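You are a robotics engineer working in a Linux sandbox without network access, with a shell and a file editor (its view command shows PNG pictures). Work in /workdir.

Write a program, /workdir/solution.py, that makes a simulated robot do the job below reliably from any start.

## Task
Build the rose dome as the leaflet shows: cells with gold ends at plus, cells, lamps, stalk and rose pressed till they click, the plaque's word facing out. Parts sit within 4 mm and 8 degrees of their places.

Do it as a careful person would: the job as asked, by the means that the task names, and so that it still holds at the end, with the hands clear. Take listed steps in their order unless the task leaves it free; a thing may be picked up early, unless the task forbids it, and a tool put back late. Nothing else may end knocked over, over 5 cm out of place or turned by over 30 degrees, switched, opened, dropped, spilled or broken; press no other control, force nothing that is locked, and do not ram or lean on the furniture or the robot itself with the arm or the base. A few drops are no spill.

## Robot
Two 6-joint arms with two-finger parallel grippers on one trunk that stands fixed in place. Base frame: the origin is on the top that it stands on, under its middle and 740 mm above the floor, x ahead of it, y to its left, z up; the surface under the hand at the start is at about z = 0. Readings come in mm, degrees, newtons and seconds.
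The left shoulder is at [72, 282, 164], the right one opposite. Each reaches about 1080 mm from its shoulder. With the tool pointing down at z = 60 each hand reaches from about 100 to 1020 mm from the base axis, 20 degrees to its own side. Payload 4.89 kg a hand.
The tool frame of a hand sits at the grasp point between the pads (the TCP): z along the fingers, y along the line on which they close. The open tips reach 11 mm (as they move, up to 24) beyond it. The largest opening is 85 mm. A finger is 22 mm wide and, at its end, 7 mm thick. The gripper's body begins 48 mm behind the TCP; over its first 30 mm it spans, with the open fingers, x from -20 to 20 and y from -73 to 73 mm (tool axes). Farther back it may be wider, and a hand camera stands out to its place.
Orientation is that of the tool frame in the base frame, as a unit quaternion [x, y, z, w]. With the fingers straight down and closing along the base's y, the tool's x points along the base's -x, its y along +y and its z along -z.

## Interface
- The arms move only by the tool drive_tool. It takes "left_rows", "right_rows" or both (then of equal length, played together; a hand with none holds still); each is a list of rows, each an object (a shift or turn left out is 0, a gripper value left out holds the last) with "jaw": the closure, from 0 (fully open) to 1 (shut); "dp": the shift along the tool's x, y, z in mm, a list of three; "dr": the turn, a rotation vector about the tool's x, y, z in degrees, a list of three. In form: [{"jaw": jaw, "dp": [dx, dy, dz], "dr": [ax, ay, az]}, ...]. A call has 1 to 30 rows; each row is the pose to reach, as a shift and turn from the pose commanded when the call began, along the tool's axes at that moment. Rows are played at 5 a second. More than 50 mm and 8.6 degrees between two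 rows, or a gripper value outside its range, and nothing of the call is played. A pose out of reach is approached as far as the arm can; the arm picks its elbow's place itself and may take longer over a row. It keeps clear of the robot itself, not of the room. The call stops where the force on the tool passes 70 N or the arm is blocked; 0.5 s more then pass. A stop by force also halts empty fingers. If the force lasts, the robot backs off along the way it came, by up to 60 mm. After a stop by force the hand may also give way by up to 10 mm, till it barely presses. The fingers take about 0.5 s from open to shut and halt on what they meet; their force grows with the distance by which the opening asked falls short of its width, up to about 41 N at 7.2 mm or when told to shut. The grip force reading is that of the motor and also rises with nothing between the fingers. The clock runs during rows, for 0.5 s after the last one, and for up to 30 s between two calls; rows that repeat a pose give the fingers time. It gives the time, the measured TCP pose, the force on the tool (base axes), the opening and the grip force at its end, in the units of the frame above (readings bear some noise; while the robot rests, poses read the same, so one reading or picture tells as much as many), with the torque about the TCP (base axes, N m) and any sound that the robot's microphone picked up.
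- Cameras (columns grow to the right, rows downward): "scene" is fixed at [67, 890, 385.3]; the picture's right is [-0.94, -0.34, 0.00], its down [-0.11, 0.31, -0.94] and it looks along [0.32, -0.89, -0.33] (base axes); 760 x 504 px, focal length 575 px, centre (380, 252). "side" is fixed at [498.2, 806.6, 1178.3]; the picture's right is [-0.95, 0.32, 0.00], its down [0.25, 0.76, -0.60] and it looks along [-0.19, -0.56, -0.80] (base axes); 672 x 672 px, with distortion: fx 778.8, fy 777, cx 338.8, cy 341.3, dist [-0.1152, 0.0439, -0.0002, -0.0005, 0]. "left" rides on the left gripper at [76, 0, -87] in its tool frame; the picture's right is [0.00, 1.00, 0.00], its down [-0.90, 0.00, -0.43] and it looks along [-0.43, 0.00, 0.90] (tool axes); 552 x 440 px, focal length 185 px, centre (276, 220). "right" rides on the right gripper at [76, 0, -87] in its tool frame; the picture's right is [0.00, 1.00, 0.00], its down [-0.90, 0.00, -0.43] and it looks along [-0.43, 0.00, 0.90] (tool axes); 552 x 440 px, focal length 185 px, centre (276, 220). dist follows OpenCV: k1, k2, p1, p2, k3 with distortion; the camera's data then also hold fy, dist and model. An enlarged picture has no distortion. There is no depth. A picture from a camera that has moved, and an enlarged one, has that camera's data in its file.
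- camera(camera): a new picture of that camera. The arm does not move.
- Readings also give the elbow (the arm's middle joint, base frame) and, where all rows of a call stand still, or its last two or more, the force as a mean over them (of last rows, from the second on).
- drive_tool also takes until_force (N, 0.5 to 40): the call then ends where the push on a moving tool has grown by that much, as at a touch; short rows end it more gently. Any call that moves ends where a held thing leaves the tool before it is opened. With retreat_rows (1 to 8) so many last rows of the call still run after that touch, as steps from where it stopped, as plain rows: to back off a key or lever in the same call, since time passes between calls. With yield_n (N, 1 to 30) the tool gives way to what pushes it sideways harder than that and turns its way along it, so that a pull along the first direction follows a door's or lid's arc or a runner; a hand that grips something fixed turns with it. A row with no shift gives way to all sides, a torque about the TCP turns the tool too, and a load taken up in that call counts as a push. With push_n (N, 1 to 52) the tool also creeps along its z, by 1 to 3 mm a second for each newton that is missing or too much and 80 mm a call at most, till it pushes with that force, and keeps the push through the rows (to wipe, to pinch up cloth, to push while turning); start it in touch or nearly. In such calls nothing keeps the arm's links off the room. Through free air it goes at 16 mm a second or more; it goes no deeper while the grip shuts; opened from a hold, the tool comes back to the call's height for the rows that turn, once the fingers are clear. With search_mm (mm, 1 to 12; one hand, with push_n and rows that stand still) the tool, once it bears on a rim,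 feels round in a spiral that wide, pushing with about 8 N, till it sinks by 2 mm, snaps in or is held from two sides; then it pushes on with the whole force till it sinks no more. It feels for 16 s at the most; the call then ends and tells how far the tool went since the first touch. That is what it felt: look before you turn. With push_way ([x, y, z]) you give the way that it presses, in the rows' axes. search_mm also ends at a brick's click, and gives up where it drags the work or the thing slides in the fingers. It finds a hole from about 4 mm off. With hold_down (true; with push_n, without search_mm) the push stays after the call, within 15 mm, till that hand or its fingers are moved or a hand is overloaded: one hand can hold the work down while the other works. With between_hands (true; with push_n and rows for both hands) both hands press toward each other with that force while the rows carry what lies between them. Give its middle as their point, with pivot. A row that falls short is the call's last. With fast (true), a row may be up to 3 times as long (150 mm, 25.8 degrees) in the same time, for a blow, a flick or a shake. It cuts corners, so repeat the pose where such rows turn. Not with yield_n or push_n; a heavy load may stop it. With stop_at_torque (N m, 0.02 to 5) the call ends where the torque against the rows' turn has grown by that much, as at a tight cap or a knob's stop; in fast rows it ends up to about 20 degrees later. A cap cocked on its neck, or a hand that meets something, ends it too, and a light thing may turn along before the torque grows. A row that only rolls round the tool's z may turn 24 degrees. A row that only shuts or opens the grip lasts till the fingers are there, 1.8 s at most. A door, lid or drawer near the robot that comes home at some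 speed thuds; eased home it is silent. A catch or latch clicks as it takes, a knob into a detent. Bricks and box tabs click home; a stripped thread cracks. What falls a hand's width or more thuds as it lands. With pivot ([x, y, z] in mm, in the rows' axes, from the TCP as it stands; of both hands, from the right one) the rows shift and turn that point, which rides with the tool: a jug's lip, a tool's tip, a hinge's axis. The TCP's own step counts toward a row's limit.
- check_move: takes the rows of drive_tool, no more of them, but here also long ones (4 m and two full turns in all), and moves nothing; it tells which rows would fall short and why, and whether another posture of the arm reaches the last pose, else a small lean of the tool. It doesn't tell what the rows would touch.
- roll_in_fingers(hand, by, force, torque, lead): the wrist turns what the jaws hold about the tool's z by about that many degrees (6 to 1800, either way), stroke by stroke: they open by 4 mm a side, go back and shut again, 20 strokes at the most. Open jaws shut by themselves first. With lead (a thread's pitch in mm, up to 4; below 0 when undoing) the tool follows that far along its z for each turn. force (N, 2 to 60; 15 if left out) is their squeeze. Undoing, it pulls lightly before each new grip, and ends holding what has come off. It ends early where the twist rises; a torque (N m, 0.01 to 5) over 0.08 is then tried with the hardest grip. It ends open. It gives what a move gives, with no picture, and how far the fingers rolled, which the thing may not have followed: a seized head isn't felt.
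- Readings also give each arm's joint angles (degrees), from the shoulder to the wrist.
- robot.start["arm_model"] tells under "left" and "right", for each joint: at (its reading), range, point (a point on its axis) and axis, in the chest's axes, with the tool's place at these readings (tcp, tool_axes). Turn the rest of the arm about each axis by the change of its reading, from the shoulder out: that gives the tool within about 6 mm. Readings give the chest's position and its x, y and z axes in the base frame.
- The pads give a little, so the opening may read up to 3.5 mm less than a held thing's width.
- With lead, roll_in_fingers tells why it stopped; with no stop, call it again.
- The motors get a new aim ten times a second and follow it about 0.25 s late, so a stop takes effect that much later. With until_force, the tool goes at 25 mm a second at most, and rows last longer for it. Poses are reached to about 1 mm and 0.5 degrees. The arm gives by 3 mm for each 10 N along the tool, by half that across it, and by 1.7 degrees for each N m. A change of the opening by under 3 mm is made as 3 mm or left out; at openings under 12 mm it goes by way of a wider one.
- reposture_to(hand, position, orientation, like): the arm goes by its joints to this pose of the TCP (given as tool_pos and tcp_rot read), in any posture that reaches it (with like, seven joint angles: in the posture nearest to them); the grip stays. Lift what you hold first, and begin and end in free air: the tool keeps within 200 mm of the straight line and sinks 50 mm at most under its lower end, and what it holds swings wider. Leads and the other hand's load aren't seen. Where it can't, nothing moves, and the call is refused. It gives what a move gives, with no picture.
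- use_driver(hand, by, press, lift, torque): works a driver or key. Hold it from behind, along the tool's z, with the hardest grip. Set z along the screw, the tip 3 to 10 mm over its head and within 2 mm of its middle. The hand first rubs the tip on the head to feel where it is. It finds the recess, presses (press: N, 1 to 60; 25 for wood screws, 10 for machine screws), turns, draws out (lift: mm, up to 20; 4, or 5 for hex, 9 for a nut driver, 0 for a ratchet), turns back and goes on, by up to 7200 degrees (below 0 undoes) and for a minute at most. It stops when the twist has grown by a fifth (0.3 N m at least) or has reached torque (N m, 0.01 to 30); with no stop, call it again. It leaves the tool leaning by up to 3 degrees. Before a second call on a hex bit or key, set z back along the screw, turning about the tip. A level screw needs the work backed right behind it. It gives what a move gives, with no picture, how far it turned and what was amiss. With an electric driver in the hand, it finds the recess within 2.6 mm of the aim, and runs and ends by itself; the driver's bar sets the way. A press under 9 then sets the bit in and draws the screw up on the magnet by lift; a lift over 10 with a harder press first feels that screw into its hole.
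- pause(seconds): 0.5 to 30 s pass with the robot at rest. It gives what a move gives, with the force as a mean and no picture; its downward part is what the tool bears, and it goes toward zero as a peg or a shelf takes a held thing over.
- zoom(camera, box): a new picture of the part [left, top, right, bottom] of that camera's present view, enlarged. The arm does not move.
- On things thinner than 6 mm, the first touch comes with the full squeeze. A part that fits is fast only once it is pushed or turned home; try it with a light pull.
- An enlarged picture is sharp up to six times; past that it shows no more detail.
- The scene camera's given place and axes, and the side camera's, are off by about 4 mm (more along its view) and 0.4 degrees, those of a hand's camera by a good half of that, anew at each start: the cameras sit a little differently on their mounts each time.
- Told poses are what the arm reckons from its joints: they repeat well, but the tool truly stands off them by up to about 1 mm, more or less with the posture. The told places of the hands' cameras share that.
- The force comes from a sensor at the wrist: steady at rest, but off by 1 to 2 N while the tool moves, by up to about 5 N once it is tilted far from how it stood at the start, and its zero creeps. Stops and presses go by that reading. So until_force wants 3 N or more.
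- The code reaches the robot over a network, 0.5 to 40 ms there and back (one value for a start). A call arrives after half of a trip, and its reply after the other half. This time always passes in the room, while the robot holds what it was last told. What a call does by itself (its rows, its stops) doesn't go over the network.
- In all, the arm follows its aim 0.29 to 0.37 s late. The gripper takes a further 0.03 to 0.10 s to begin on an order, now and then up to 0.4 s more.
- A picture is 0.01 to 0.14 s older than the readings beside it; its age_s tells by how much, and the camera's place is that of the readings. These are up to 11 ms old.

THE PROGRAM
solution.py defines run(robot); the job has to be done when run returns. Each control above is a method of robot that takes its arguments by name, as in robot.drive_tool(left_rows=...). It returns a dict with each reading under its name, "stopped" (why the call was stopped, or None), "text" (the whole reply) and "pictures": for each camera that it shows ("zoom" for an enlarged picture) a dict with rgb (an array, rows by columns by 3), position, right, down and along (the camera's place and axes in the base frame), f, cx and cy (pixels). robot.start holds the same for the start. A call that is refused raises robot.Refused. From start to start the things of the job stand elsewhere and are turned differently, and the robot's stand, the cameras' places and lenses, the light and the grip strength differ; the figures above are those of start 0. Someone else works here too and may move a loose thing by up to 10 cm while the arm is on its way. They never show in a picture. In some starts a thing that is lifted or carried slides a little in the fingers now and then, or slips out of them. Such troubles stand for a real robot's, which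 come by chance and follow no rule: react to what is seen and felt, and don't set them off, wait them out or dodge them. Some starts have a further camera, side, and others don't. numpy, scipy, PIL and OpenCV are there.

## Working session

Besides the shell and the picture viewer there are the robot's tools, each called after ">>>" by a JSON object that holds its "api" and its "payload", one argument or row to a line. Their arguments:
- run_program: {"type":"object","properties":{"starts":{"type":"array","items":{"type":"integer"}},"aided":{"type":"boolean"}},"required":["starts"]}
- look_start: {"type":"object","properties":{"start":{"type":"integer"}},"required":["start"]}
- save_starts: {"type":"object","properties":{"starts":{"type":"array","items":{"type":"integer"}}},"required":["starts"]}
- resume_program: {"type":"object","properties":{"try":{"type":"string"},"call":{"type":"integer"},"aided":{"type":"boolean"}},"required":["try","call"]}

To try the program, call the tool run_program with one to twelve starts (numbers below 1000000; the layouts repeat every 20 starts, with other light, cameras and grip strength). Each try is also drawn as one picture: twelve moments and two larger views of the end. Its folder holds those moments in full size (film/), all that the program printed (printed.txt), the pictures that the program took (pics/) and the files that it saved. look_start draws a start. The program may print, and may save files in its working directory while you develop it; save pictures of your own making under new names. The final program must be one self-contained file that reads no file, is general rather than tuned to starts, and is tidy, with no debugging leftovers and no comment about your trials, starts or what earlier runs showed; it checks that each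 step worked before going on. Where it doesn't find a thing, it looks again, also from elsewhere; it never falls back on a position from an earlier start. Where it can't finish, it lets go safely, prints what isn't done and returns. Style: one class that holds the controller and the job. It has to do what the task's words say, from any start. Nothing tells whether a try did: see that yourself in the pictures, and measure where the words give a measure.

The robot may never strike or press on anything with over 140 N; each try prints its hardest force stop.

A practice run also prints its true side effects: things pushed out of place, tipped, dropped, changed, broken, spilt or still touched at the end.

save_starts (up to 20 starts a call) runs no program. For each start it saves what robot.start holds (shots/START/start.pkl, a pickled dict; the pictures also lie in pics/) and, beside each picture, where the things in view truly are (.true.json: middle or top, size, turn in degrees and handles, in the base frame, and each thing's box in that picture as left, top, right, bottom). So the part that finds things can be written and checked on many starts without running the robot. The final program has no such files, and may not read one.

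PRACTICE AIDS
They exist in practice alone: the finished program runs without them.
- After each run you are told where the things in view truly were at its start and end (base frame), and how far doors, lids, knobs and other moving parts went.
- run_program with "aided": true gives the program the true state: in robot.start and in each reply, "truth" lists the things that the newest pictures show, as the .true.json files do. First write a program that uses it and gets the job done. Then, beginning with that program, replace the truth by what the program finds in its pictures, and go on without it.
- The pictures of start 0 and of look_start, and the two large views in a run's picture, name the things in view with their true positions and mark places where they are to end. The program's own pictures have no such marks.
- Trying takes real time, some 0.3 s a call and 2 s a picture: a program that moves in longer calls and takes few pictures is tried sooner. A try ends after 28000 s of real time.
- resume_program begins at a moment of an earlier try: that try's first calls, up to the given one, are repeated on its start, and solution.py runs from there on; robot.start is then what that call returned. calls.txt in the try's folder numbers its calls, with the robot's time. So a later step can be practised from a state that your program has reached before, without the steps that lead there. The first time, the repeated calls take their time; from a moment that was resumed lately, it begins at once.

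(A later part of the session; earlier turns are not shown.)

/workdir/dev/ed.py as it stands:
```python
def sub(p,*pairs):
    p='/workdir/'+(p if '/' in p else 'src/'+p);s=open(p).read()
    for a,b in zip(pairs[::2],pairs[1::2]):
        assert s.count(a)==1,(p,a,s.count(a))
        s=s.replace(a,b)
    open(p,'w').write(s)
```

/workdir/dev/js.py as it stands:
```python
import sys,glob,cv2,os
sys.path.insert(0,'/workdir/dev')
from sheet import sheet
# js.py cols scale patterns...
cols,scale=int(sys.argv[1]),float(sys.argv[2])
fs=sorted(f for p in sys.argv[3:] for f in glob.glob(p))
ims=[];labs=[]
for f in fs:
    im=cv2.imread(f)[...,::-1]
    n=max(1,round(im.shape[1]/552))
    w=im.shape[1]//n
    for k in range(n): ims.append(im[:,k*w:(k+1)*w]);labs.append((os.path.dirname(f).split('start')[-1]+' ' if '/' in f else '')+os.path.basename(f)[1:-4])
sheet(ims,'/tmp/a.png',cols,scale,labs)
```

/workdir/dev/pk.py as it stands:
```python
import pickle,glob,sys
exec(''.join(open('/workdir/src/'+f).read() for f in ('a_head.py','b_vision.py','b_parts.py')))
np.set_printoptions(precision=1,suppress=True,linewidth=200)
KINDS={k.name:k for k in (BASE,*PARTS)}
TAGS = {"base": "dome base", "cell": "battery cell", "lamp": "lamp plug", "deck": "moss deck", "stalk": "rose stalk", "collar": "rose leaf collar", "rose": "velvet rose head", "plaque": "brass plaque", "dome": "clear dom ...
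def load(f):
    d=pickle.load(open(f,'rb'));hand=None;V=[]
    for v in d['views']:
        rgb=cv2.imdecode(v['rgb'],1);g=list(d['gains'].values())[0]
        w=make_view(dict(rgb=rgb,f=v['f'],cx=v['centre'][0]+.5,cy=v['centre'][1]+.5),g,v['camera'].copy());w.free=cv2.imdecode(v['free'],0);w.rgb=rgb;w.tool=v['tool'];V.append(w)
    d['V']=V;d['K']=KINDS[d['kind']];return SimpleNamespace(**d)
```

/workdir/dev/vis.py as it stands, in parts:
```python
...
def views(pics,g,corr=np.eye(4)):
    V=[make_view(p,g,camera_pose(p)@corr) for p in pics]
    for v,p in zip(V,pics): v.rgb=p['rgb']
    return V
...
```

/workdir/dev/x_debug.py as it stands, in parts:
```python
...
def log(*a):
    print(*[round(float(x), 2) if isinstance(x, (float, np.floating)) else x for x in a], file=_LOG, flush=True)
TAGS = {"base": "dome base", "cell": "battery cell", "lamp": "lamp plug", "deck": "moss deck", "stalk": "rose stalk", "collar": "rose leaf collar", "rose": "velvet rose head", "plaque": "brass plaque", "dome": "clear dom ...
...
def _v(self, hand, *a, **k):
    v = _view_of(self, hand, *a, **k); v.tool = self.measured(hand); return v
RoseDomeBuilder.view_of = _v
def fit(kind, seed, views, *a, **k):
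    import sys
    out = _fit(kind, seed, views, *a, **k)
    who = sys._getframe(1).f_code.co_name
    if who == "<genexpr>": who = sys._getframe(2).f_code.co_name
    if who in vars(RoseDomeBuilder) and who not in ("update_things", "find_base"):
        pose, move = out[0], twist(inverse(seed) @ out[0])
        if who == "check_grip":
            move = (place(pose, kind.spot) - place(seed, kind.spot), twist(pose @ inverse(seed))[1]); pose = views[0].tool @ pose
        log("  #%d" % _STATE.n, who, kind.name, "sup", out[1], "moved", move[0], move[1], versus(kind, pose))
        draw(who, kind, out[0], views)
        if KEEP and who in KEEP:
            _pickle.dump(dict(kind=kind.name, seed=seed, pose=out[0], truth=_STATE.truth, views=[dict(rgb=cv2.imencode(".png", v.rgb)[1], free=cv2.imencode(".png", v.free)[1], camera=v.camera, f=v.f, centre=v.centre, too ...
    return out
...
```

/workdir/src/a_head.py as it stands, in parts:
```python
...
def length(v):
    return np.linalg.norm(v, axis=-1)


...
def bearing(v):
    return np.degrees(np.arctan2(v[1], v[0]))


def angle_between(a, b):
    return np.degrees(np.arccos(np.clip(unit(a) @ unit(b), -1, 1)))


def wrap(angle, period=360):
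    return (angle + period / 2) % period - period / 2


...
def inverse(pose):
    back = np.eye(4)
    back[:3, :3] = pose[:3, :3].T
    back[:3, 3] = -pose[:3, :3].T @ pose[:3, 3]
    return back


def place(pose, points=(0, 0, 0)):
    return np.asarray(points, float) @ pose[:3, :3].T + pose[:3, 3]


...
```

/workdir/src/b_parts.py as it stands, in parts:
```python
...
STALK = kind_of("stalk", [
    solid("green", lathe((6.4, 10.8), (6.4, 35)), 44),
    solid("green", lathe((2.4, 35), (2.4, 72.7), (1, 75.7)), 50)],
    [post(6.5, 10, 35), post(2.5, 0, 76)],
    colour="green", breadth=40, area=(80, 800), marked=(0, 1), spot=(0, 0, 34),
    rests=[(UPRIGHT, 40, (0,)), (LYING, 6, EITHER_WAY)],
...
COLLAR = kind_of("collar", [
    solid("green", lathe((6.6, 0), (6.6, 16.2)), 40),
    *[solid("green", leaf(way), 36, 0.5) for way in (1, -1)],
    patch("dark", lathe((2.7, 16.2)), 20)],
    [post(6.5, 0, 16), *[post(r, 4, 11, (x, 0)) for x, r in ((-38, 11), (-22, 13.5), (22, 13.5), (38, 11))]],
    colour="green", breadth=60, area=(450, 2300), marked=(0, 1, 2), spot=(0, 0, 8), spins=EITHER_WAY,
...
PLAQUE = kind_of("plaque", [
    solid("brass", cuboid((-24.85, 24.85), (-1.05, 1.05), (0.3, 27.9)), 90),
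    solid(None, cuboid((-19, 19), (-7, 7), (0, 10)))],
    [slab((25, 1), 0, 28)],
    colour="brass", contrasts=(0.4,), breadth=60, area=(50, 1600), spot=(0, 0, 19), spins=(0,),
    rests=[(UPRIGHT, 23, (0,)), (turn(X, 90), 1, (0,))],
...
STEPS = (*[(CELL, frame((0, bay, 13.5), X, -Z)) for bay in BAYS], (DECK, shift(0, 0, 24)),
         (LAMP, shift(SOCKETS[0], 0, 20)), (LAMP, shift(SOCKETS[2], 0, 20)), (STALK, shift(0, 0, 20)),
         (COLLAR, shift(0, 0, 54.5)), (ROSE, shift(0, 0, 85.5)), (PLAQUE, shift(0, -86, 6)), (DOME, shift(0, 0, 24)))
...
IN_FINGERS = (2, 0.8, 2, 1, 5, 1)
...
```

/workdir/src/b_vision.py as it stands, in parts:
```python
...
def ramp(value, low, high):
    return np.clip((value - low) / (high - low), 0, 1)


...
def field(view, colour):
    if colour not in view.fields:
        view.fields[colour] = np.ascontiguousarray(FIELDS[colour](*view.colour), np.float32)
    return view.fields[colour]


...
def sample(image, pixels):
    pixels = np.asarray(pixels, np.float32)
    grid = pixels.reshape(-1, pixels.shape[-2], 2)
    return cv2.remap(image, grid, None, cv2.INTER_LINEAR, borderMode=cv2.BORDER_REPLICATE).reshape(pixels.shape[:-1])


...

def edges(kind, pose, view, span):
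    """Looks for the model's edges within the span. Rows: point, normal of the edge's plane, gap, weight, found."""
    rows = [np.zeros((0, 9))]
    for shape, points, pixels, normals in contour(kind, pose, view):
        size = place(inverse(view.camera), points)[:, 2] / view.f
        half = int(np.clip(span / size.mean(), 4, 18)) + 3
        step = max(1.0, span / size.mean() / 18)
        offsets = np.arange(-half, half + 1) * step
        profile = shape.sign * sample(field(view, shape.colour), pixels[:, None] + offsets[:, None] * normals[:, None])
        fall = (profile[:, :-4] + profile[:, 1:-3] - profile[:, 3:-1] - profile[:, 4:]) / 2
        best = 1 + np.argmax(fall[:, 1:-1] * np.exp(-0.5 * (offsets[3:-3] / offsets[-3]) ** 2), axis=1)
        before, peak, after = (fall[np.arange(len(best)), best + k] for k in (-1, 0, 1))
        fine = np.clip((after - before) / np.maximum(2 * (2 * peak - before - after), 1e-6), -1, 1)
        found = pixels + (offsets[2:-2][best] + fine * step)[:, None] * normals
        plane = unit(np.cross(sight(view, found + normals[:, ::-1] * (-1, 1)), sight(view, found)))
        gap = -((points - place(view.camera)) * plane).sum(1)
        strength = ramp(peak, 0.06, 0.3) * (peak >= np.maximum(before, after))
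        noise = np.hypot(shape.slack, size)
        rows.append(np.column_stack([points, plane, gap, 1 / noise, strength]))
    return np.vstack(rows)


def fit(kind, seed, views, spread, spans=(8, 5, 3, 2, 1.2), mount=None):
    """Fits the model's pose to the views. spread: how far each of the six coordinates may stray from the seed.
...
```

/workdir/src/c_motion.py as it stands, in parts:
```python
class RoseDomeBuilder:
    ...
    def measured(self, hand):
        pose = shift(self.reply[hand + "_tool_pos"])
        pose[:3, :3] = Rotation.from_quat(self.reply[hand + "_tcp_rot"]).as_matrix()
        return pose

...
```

```bash
cd /workdir && python3 - <<'E'
exec(open('/workdir/dev/ed.py').read())
sub('dev/pk.py',"g=list(d['gains'].values())[0]","g=d['gains'][hand]","hand=None;V=[]","hand=d.get('hand') or hand_of(f);V=[]","def load(f):",'''import re,functools
@functools.lru_cache(None)
def _hands(run): return {int(m[1]):m[2] for m in re.finditer(r'#(\\d+) ([lr]) \\[',open(run+'/log.txt').read())}
def hand_of(f):
    run,n=f.rsplit('/k',1);H=_hands(run);n=int(n[:4])
    k=min([k for k in H if k>n],default=max(H)) if 'examine' in f or 'face' in f else max(k for k in H if k<n)
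    return {'l':'left','r':'right'}[H[k]]
CENTRE = {"base": (0, -13.5, 15), "cell": (0, 0, 0), "lamp": (0, 0, 14.5), "deck": (0, 0, 9), "stalk": (0, 0, 38), "collar": (0, 0, 8.5), "rose": (0, 0, 26.5), "plaque": (0, 0, 14), "dome": (0, 0, 80)}
def true_of(d,pose):
    c=place(pose,CENTRE[d.kind]);T=[t for t in d.truth if t['name']==TAGS[d.kind]]
    if not T: return None,None
    t=min(T,key=lambda t:length(c-t['centre']));return t,c-t['centre']
def load(f):''')
sub('dev/x_debug.py',"v.tool = self.measured(hand); return v","v.tool = self.measured(hand); v.hand = hand; return v","_pickle.dump(dict(kind=kind.name,","_pickle.dump(dict(hand=views[0].hand, kind=kind.name,")
E
cat > /tmp/t.py <<'E'
exec(open('/workdir/dev/pk.py').read())
fs=sorted(glob.glob('runs/040*/k*check_grip_collar*'))[::2][:3]+sorted(glob.glob('runs/040*/k*in_place_stalk*'))[:2]+sorted(glob.glob('runs/040*/k*in_place_collar*'))[:1]
F=[lambda u,v,b: ramp(0.3*v-u,-.08,.25)*(1+2.5*np.clip(0.3*v-u-.25,0,1)),
   lambda u,v,b: ramp(0.3*v-u,-.08,.25)*(1+1.5*np.clip(4.8-b,0,3)),
   lambda u,v,b: ramp(0.3*v-u,-.08,.25)*(1+np.clip(v-u-.5,0,2)+np.clip(4.8-b,0,3))]
rows=[]
for f in fs:
    d=load(f);v=d.V[0];r=[v.rgb]
    for g in F: r.append(np.repeat(np.clip(g(*v.colour)*70,0,255).astype(np.uint8)[...,None],3,2))
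    rows.append(np.hstack([cv2.resize(x[:440,100:450],(280,350)) for x in r]))
cv2.imwrite('/tmp/a.png',np.hstack([np.vstack(rows[:3]),np.vstack(rows[3:])])[...,::-1])
E
python3 /tmp/t.py
```

```text
(no output)
```

View /tmp/a.png

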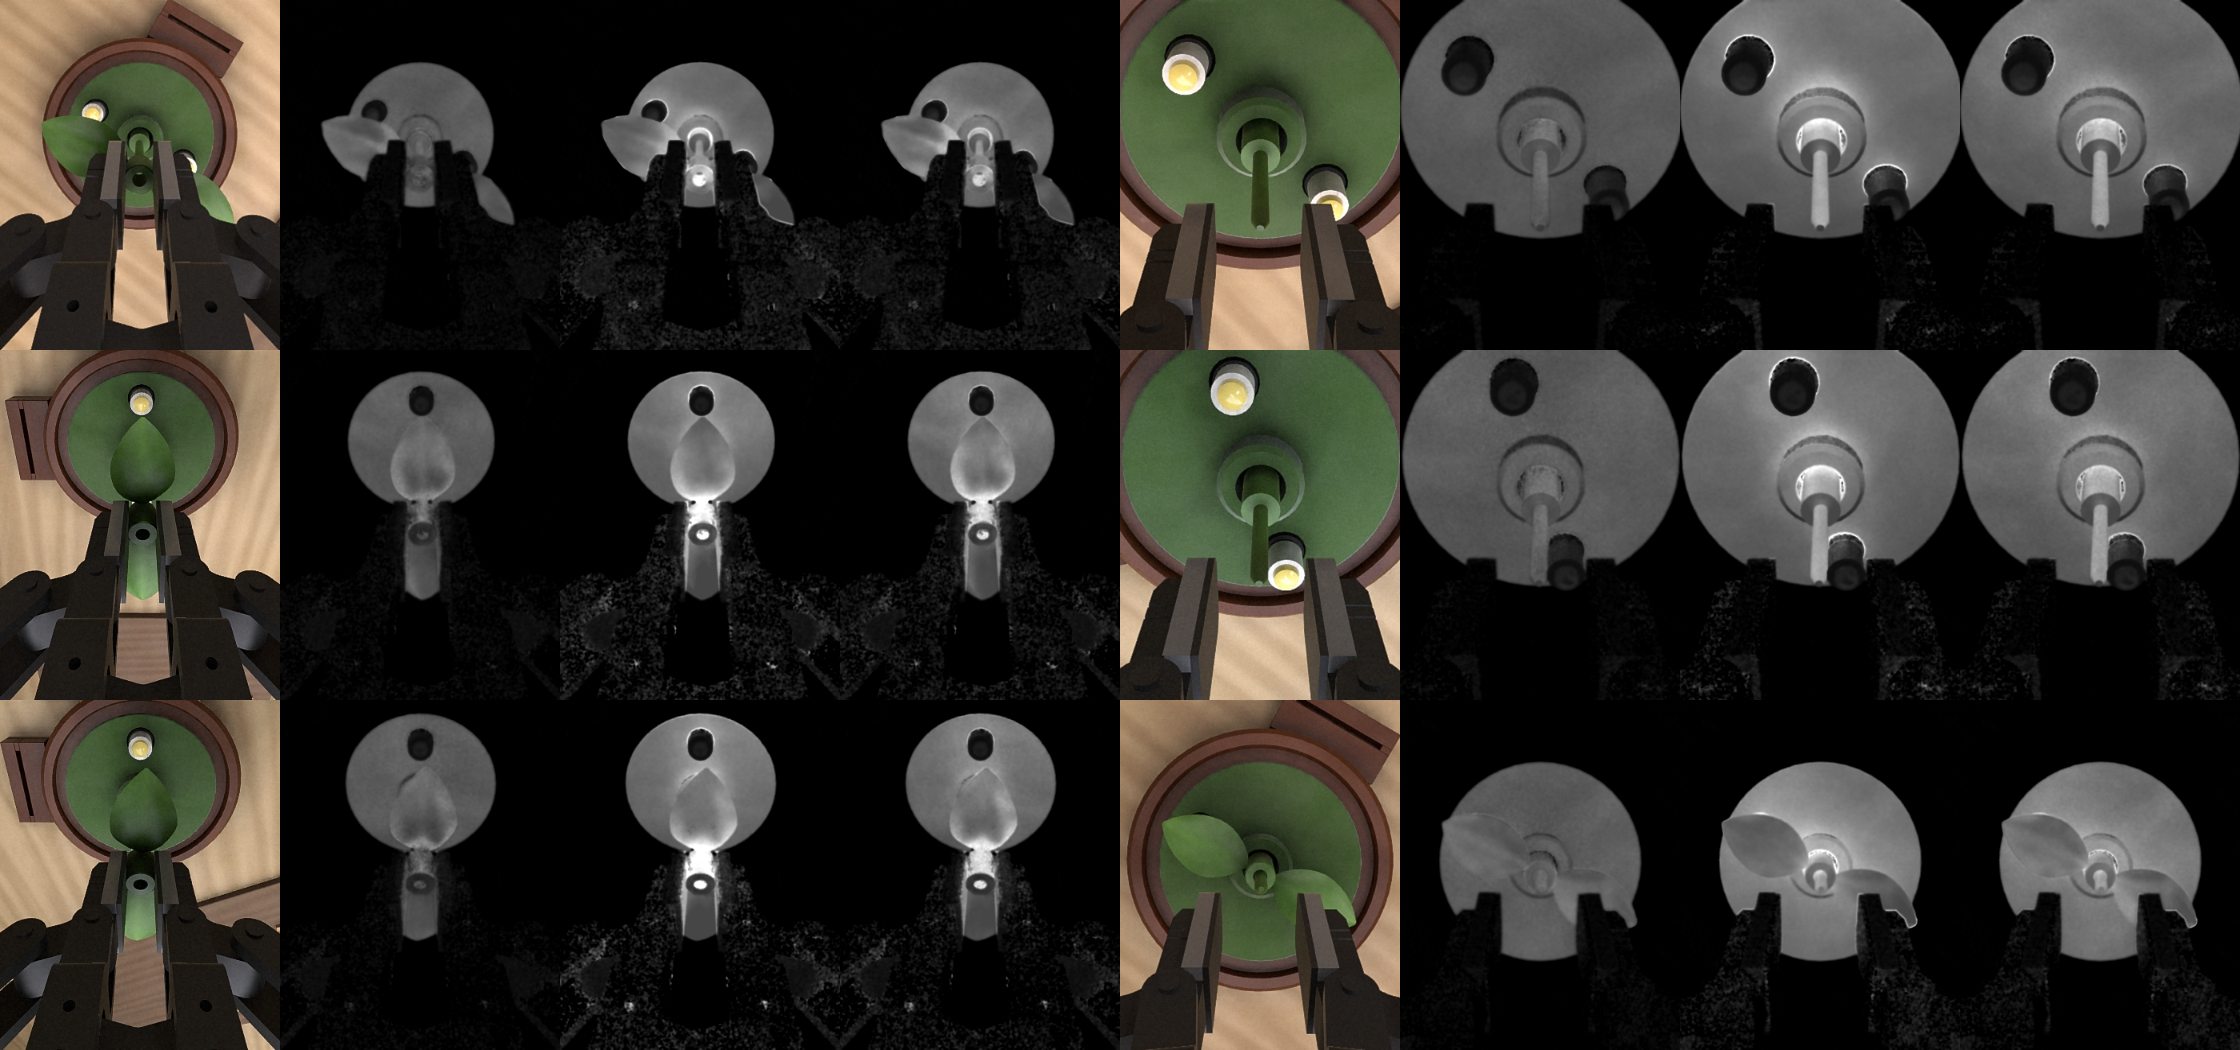

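```bash
cd /workdir && python3 - <<'E'
exec(open('/workdir/dev/ed.py').read())
sub('b_vision.py','''        profile = shape.sign * sample(field(view, shape.colour), pixels[:, None] + offsets[:, None] * normals[:, None])
        fall = (profile[:, :-4] + profile[:, 1:-3] - profile[:, 3:-1] - profile[:, 4:]) / 2
''','''        fall = falls(shape, view, pixels[:, None] + offsets[:, None] * normals[:, None])
''','''def edges(kind, pose, view, span):''','''def falls(shape, view, lines):
    """How sharply the shape's colour ends along lines of pixels. Green before green shows by its shading alone."""
    fall = lambda profile: (profile[:, :-4] + profile[:, 1:-3] - profile[:, 3:-1] - profile[:, 4:]) / 2
    profile = shape.sign * sample(field(view, shape.colour), lines)
    if shape.colour != "green":
        return fall(profile)
    shading = 0.4 * np.tanh(SH * abs(fall(sample(field(view, "light"), lines))))
    return np.maximum(fall(profile), shading * np.minimum(profile[:, :-4], profile[:, 4:]))


def edges(kind, pose, view, span):''')
E
cat > /tmp/t.py <<'E'
exec(open('/workdir/dev/pk.py').read())
np.set_printoptions(precision=2)
for who,k in (('check_grip','collar'),('check_grip','stalk'),('in_place','collar'),('in_place','stalk'),('pick','collar'),('examine','stalk'),('examine','collar'),('check_grip','deck')):
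    R={}
    for f in sorted(glob.glob('runs/0[34][05]*/k*%s_%s*'%(who,k))):
        d=load(f)
        for SH in (0,2,4):
            sp,sn={'check_grip':(IN_FINGERS,(6,4,2,1.2)),'in_place':((2,2,.5,4,4,1.5),(5,3,2,1.2)),'pick':((1.2,1.2,.9,.5,.5,2),(4,2,1.2)),'examine':(d.K.spread,(8,5,3,2,1.2))}[who]
            p,s,_=fit(d.K,d.seed,d.V,sp,sn)
            if who=='check_grip': p=d.V[0].tool@p
            t,e=true_of(d,p)
            if t is None or length(e)>12: continue
            R.setdefault(SH,[]).append([s,*e,angle_between(p[:3,2],Z)-t['tilt'],0 if d.K.round else wrap(bearing(p[:3,0])-t['yaw'],180)])
    for SH in R:
        A=np.array(R[SH]);print(who,k,SH,len(A),'sup %.2f min %.2f'%(A[:,0].mean(),A[:,0].min()),'rms',np.sqrt((A[:,1:]**2).mean(0)),'max',abs(A[:,1:]).max(0))
E
python3 /tmp/t.py
```

```text
check_grip collar 0 10 sup 0.52 min 0.42 rms [0.9  0.46 0.36 1.21 1.53] max [1.48 0.73 0.54 2.6  3.06]
check_grip collar 2 10 sup 0.70 min 0.61 rms [0.89 0.41 0.37 1.03 1.26] max [1.5  0.63 0.55 2.91 2.56]
check_grip collar 4 10 sup 0.71 min 0.52 rms [0.91 0.39 0.4  1.04 1.33] max [1.53 0.65 0.62 2.87 2.7 ]
check_grip stalk 0 9 sup 0.35 min 0.17 rms [1.05 0.98 0.95 2.27 0.  ] max [2.43 1.74 2.26 6.02 0.  ]
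check_grip stalk 2 9 sup 0.69 min 0.55 rms [0.4  0.53 0.43 0.82 0.  ] max [0.72 0.81 0.71 2.12 0.  ]
check_grip stalk 4 9 sup 0.69 min 0.42 rms [0.42 0.53 0.5  0.56 0.  ] max [0.85 0.81 0.89 0.92 0.  ]
in_place collar 0 7 sup 0.34 min 0.22 rms [0.37 0.49 0.19 0.89 0.83] max [0.79 0.9  0.29 2.04 1.64]
in_place collar 2 7 sup 0.62 min 0.54 rms [0.4  0.49 0.19 0.6  0.58] max [0.81 0.91 0.27 1.01 0.98]
in_place collar 4 7 sup 0.61 min 0.54 rms [0.37 0.45 0.19 0.83 0.69] max [0.72 0.85 0.28 1.46 1.25]
in_place stalk 0 7 sup 0.17 min 0.13 rms [1.02 0.46 1.   1.26 0.  ] max [1.82 0.73 1.28 2.56 0.  ]
in_place stalk 2 7 sup 0.74 min 0.65 rms [0.76 0.56 0.99 0.73 0.  ] max [1.4  1.26 1.29 1.44 0.  ]
in_place stalk 4 7 sup 0.68 min 0.59 rms [0.49 0.65 0.97 1.12 0.  ] max [0.76 1.3  1.25 2.2  0.  ]
pick collar 0 8 sup 0.90 min 0.87 rms [0.51 0.93 0.45 0.86 0.36] max [0.96 1.68 0.9  2.35 0.85]
pick collar 2 8 sup 0.90 min 0.87 rms [0.51 0.93 0.45 0.86 0.36] max [0.96 1.68 0.9  2.35 0.85]
pick collar 4 8 sup 0.90 min 0.87 rms [0.51 0.93 0.45 0.86 0.36] max [0.96 1.68 0.9  2.35 0.85]
examine stalk 0 7 sup 0.91 min 0.87 rms [0.34 0.58 0.38 0.26 0.  ] max [0.68 0.88 0.75 0.41 0.  ]
examine stalk 2 7 sup 0.91 min 0.87 rms [0.34 0.58 0.38 0.26 0.  ] max [0.68 0.88 0.75 0.41 0.  ]
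examine stalk 4 7 sup 0.91 min 0.87 rms [0.34 0.58 0.38 0.26 0.  ] max [0.68 0.88 0.75 0.41 0.  ]
examine collar 0 8 sup 0.88 min 0.77 rms [0.59 0.87 0.45 0.85 0.34] max [0.98 1.26 0.98 2.3  0.77]
examine collar 2 8 sup 0.88 min 0.77 rms [0.59 0.86 0.45 0.84 0.35] max [0.98 1.26 0.98 2.27 0.77]
examine collar 4 8 sup 0.88 min 0.78 rms [0.59 0.87 0.45 0.76 0.33] max [0.98 1.26 0.98 2.05 0.77]
check_grip deck 0 9 sup 0.87 min 0.85 rms [0.74 0.56 0.42 0.47 0.34] max [1.17 1.02 0.94 0.75 0.64]
check_grip deck 2 9 sup 0.87 min 0.85 rms [0.74 0.56 0.42 0.47 0.34] max [1.17 1.02 0.94 0.75 0.64]
check_grip deck 4 9 sup 0.87 min 0.85 rms [0.74 0.56 0.42 0.47 0.34] max [1.17 1.02 0.94 0.75 0.64]
```

```bash
cd /workdir && sed -i 's/np.tanh(SH \* abs/np.tanh(2.5 * abs/' src/b_vision.py && cat > /tmp/t.py <<'E'
exec(open('/workdir/dev/pk.py').read())
np.set_printoptions(precision=2)
for f in sorted(glob.glob('runs/0[34]*/k*_in_place_plaque.pkl')):
    d=load(f);out=[]
    for sp in ((2,2,.5,4,4,1.5),(2,2,.5,8,4,1.5)):
        p,s,_=fit(PLAQUE,d.seed,d.V,sp,(5,3,2,1.2));r=inverse(d.seed)@p;out+=[s,place(r,(0,0,28))[1],place(r,(0,0,10))[1]]
    print(f[5:22],true_of(d,p)[0]['tilt'],np.array(out))
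for who,k,rel in (('in_place_lamp',STALK,None),('in_place_deck',STALK,None),('in_place_stalk',COLLAR,None)):
  S=[]
  for f in sorted(glob.glob('runs/040*/k*%s.pkl'%who)):
    d=load(f);n=int(f.split('/k')[1][:4]);b=pickle.load(open(f.split('/k')[0]+'/k%04d_refit_base_base.pkl'%(n-1),'rb'))['pose']
    seat=[s for kk,s in STEPS if kk is k][0]
    S.append(fit(k,b@seat,d.V,(2,2,1,4,4,1.5),(5,3,2,1.2))[1])
  print(who,k.name,np.array(S))
E
python3 /tmp/t.py; python3 dev/js.py 4 0.75 'runs/040*/v*in_place_plaque*'
```

```text
032_start51/k0600 8 [ 0.75 -1.34 -1.4   0.74 -1.35 -1.42]
035_start46/k0605 0 [ 0.82  0.03 -0.36  0.8   0.04 -0.38]
040_start44/k0570 0 [ 0.93 -0.02  0.58  0.92 -0.02  0.56]
040_start47/k0537 2 [0.62 0.53 0.85 0.65 0.57 0.84]
040_start51/k0492 4 [0.61 0.38 0.28 0.65 0.38 0.28]
040_start52/k0702 0 [ 0.75 -0.34 -0.14  0.75 -0.34 -0.16]
040_start53/k0540 6 [0.96 3.2  1.21 0.92 3.2  1.21]
040_start53/k0551 6 [0.66 4.44 3.58 0.66 4.44 3.3 ]
040_start53/k0562 6 [0.64 4.51 3.65 0.7  4.55 2.86]
040_start53/k0674 3 [ 0.95 -0.85 -1.13  0.96 -1.42 -0.59]
040_start55/k0537 0 [ 0.69 -0.13 -0.12  0.95 -0.18  0.61]
in_place_lamp stalk [0.13 0.12 0.16 0.2  0.15 0.   0.08 0.04 0.02 0.05 0.02 0.14]
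in_place_deck stalk [0.25 0.27 0.23 0.24 0.24 0.25]
in_place_stalk collar [0.23 0.24 0.23 0.26 0.24 0.26]
```

View /tmp/a.png

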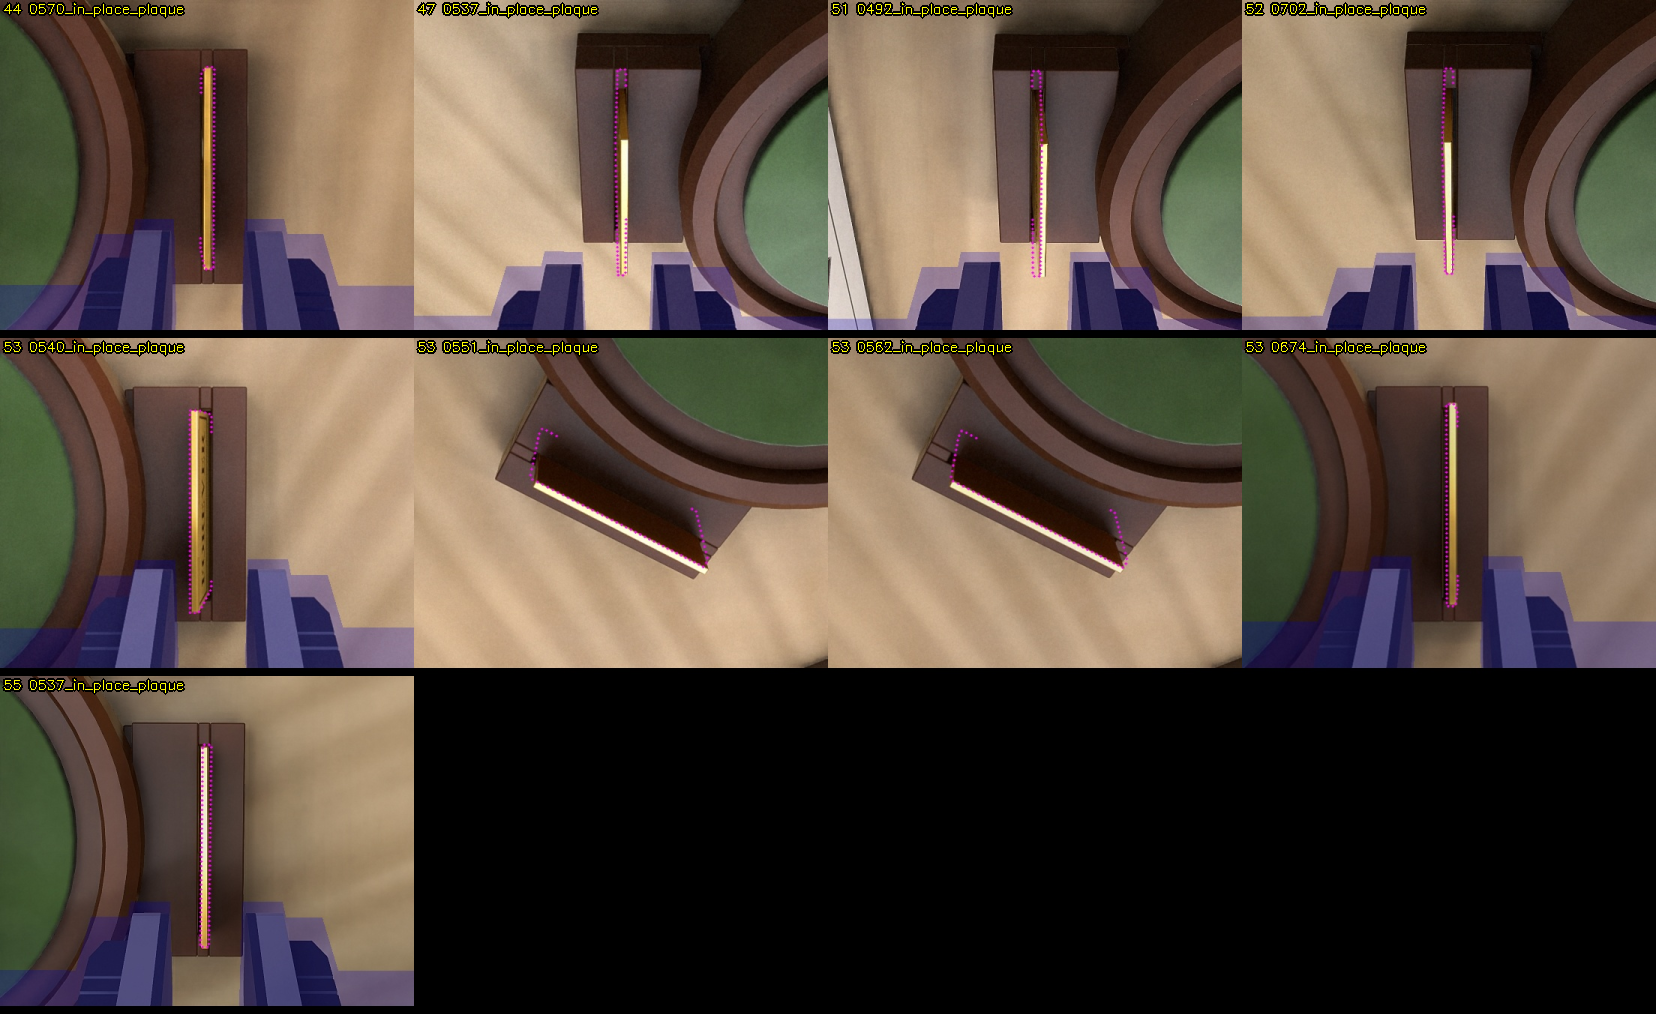

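```bash
cd /workdir; ls; wc src/*.py; cat mk.sh; cat src/a_head.py
```

```text
dev
mk.sh
pics
runs
shots
solution.py
src
src_bak1
start0
tools_dump.py
  154   679  4947 src/a_head.py
  222  1693 12337 src/b_parts.py
  264  1678 13623 src/b_vision.py
  216  1284 11333 src/c_motion.py
  187  1340 11371 src/d_look.py
  374  2208 20623 src/e_job.py
    3     3    52 src/z_run.py
 1420  8885 74286 total
#!/bin/bash
# mk.sh [debug-file ...]
cd /workdir/src; cat a_head.py b_vision.py b_parts.py c_motion.py d_look.py e_job.py z_run.py > ../solution.py; cd ..
for f in "$@"; do cat dev/$f >> solution.py; done
python3 -c "import ast;ast.parse(open('/workdir/solution.py').read())" && wc -l solution.py
"""Builds the rose dome: cells, moss deck, lamps, stalk, leaf collar, rose, plaque and glass dome.

Lengths are in mm, angles in degrees, forces in N. A pose is a 4x4 matrix in the robot's base frame.
"""
import contextlib
import itertools
from types import SimpleNamespace

import cv2
import numpy as np
from scipy.spatial.transform import Rotation

X, Y, Z = np.eye(3)
HANDS = ("left", "right")
SIDE = {"left": 1, "right": -1}
OTHER = {"left": "right", "right": "left"}


# ---------------------------------------------------------------- geometry

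def unit(v):
    v = np.asarray(v, float)
    return v / np.maximum(np.linalg.norm(v, axis=-1, keepdims=True), 1e-9)


def length(v):
    return np.linalg.norm(v, axis=-1)


def heading(angle):
    return np.array([np.cos(np.radians(angle)), np.sin(np.radians(angle)), 0.0])


def bearing(v):
    return np.degrees(np.arctan2(v[1], v[0]))


def angle_between(a, b):
    return np.degrees(np.arccos(np.clip(unit(a) @ unit(b), -1, 1)))


def wrap(angle, period=360):
    return (angle + period / 2) % period - period / 2


def shift(*v):
    pose = np.eye(4)
    pose[:3, 3] = v if len(v) == 3 else v[0]
    return pose


def turn(axis, angle=1.0):
    """Rotation about the axis by the angle times the axis' length."""
    pose = np.eye(4)
    pose[:3, :3] = cv2.Rodrigues(np.radians(np.asarray(axis, float) * angle))[0]
    return pose


def frame(origin, z, x):
    """Pose at the origin with the given z axis and its x axis as near to x as can be."""
    z = unit(z)
    y = unit(np.cross(z, x))
    pose = shift(origin)
    pose[:3, :3] = np.column_stack([np.cross(y, z), y, z])
    return pose


def inverse(pose):
    back = np.eye(4)
    back[:3, :3] = pose[:3, :3].T
    back[:3, 3] = -pose[:3, :3].T @ pose[:3, 3]
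    return back


def place(pose, points=(0, 0, 0)):
    return np.asarray(points, float) @ pose[:3, :3].T + pose[:3, 3]


def twist(pose):
    """Shift and rotation vector of a pose."""
    return pose[:3, 3].copy(), Rotation.from_matrix(pose[:3, :3]).as_rotvec(degrees=True)


def between(start, goal, step=40.0):
    """Poses along the straight line to the goal, the start left out."""
    move, spin = twist(inverse(start) @ goal)
    count = int(max(1, np.ceil(length(move) / step), np.ceil(length(spin) / 7.0)))
    return [start @ shift(move * k / count) @ turn(spin, k / count) for k in range(1, count + 1)]


def thinned(poses, count):
    return [poses[int(round(k))] for k in np.linspace(0, len(poses) - 1, min(count, len(poses)) + 1)[1:]]


def raised(pose, height):
    return shift(0, 0, height) @ pose


def drawn_back(tool, distance):
    return tool @ shift(0, 0, -distance)


def moved_spheres(pose, spheres):
    return np.column_stack([place(pose, spheres[:, :3]), spheres[:, 3]])


def lathe(*profile, at=(0, 0)):
    """Points on circles given as (radius, height)."""
    around = np.linspace(0, 2 * np.pi, 60, endpoint=False)
    return np.vstack([np.column_stack([at[0] + r * np.cos(around), at[1] + r * np.sin(around), np.full(60, z)])
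                      for r, z in profile])


def cuboid(xs, ys, zs):
    return np.array(list(itertools.product(xs, ys, zs)), float)


# ---------------------------------------------------------------- the hand

PAD, TIP, WIDEST = 11.0, 24.0, 85.0


def tool_down(point, yaw=0.0, lean=0.0):
    """Tool pose with the fingers down and the camera behind them as seen along the yaw."""
    return shift(point) @ turn(Z, yaw) @ turn(Y, 180.0 - lean)


def finger_reach(opening):
    """How far the finger tips stand beyond the TCP."""
    return np.interp(opening, [0, 9, 17, 25, 34.4, 51, 68.5, 85], [23.8, 24.2, 24.1, 23.8, 23, 20.7, 16.9, 10.8])


def finger_spheres(opening):
    """Small spheres (x, y, z, radius) that outline the fingers in the tool's frame."""
    section = [(0, 0, 0), (3.2, 0, 0), (6.4, 0, 0), (0, 6, 1), (6.4, 6, 1), (12.8, 6, 1),
               (0, 14, 1.5), (12.8, 14, 1.5), (0, 25, 1.5), (12.8, 25, 1.5), (14, 36, 6)]
    return np.array([(x, side * (opening / 2 + out), finger_reach(opening) - back, radius)
                     for x in np.linspace(-PAD, PAD, 5) for side in (1, -1) for out, back, radius in section])


def gripper_spheres(opening):
    knuckle = 41 + 11 * opening / WIDEST
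    return np.array([(0, y, -63, 22) for y in (-knuckle, -20, 20, knuckle)]
                    + [(0, 0, -105, 44), (45, 0, -100, 22), (80, 0, -98, 26)], float)


def finger_solids(opening):
    """Convex pieces that cover the fingers as their camera sees them."""
    half, tip, across = opening / 2, finger_reach(opening), (-PAD - 0.5, PAD + 0.5)
    pieces = [cuboid(across, (half - 0.3, half + 7), (tip + 0.4, tip - 38)),
              cuboid(across, (half, half + 13.5), (tip - 5, tip - 38)),
              np.vstack([cuboid((-14, 14), (half + 4, half + 26), (tip - 24,)), cuboid((-20, 20), (12, 75), (-55,))])]
    return [piece * (1, side, 1) for piece in pieces for side in (1, -1)]
```

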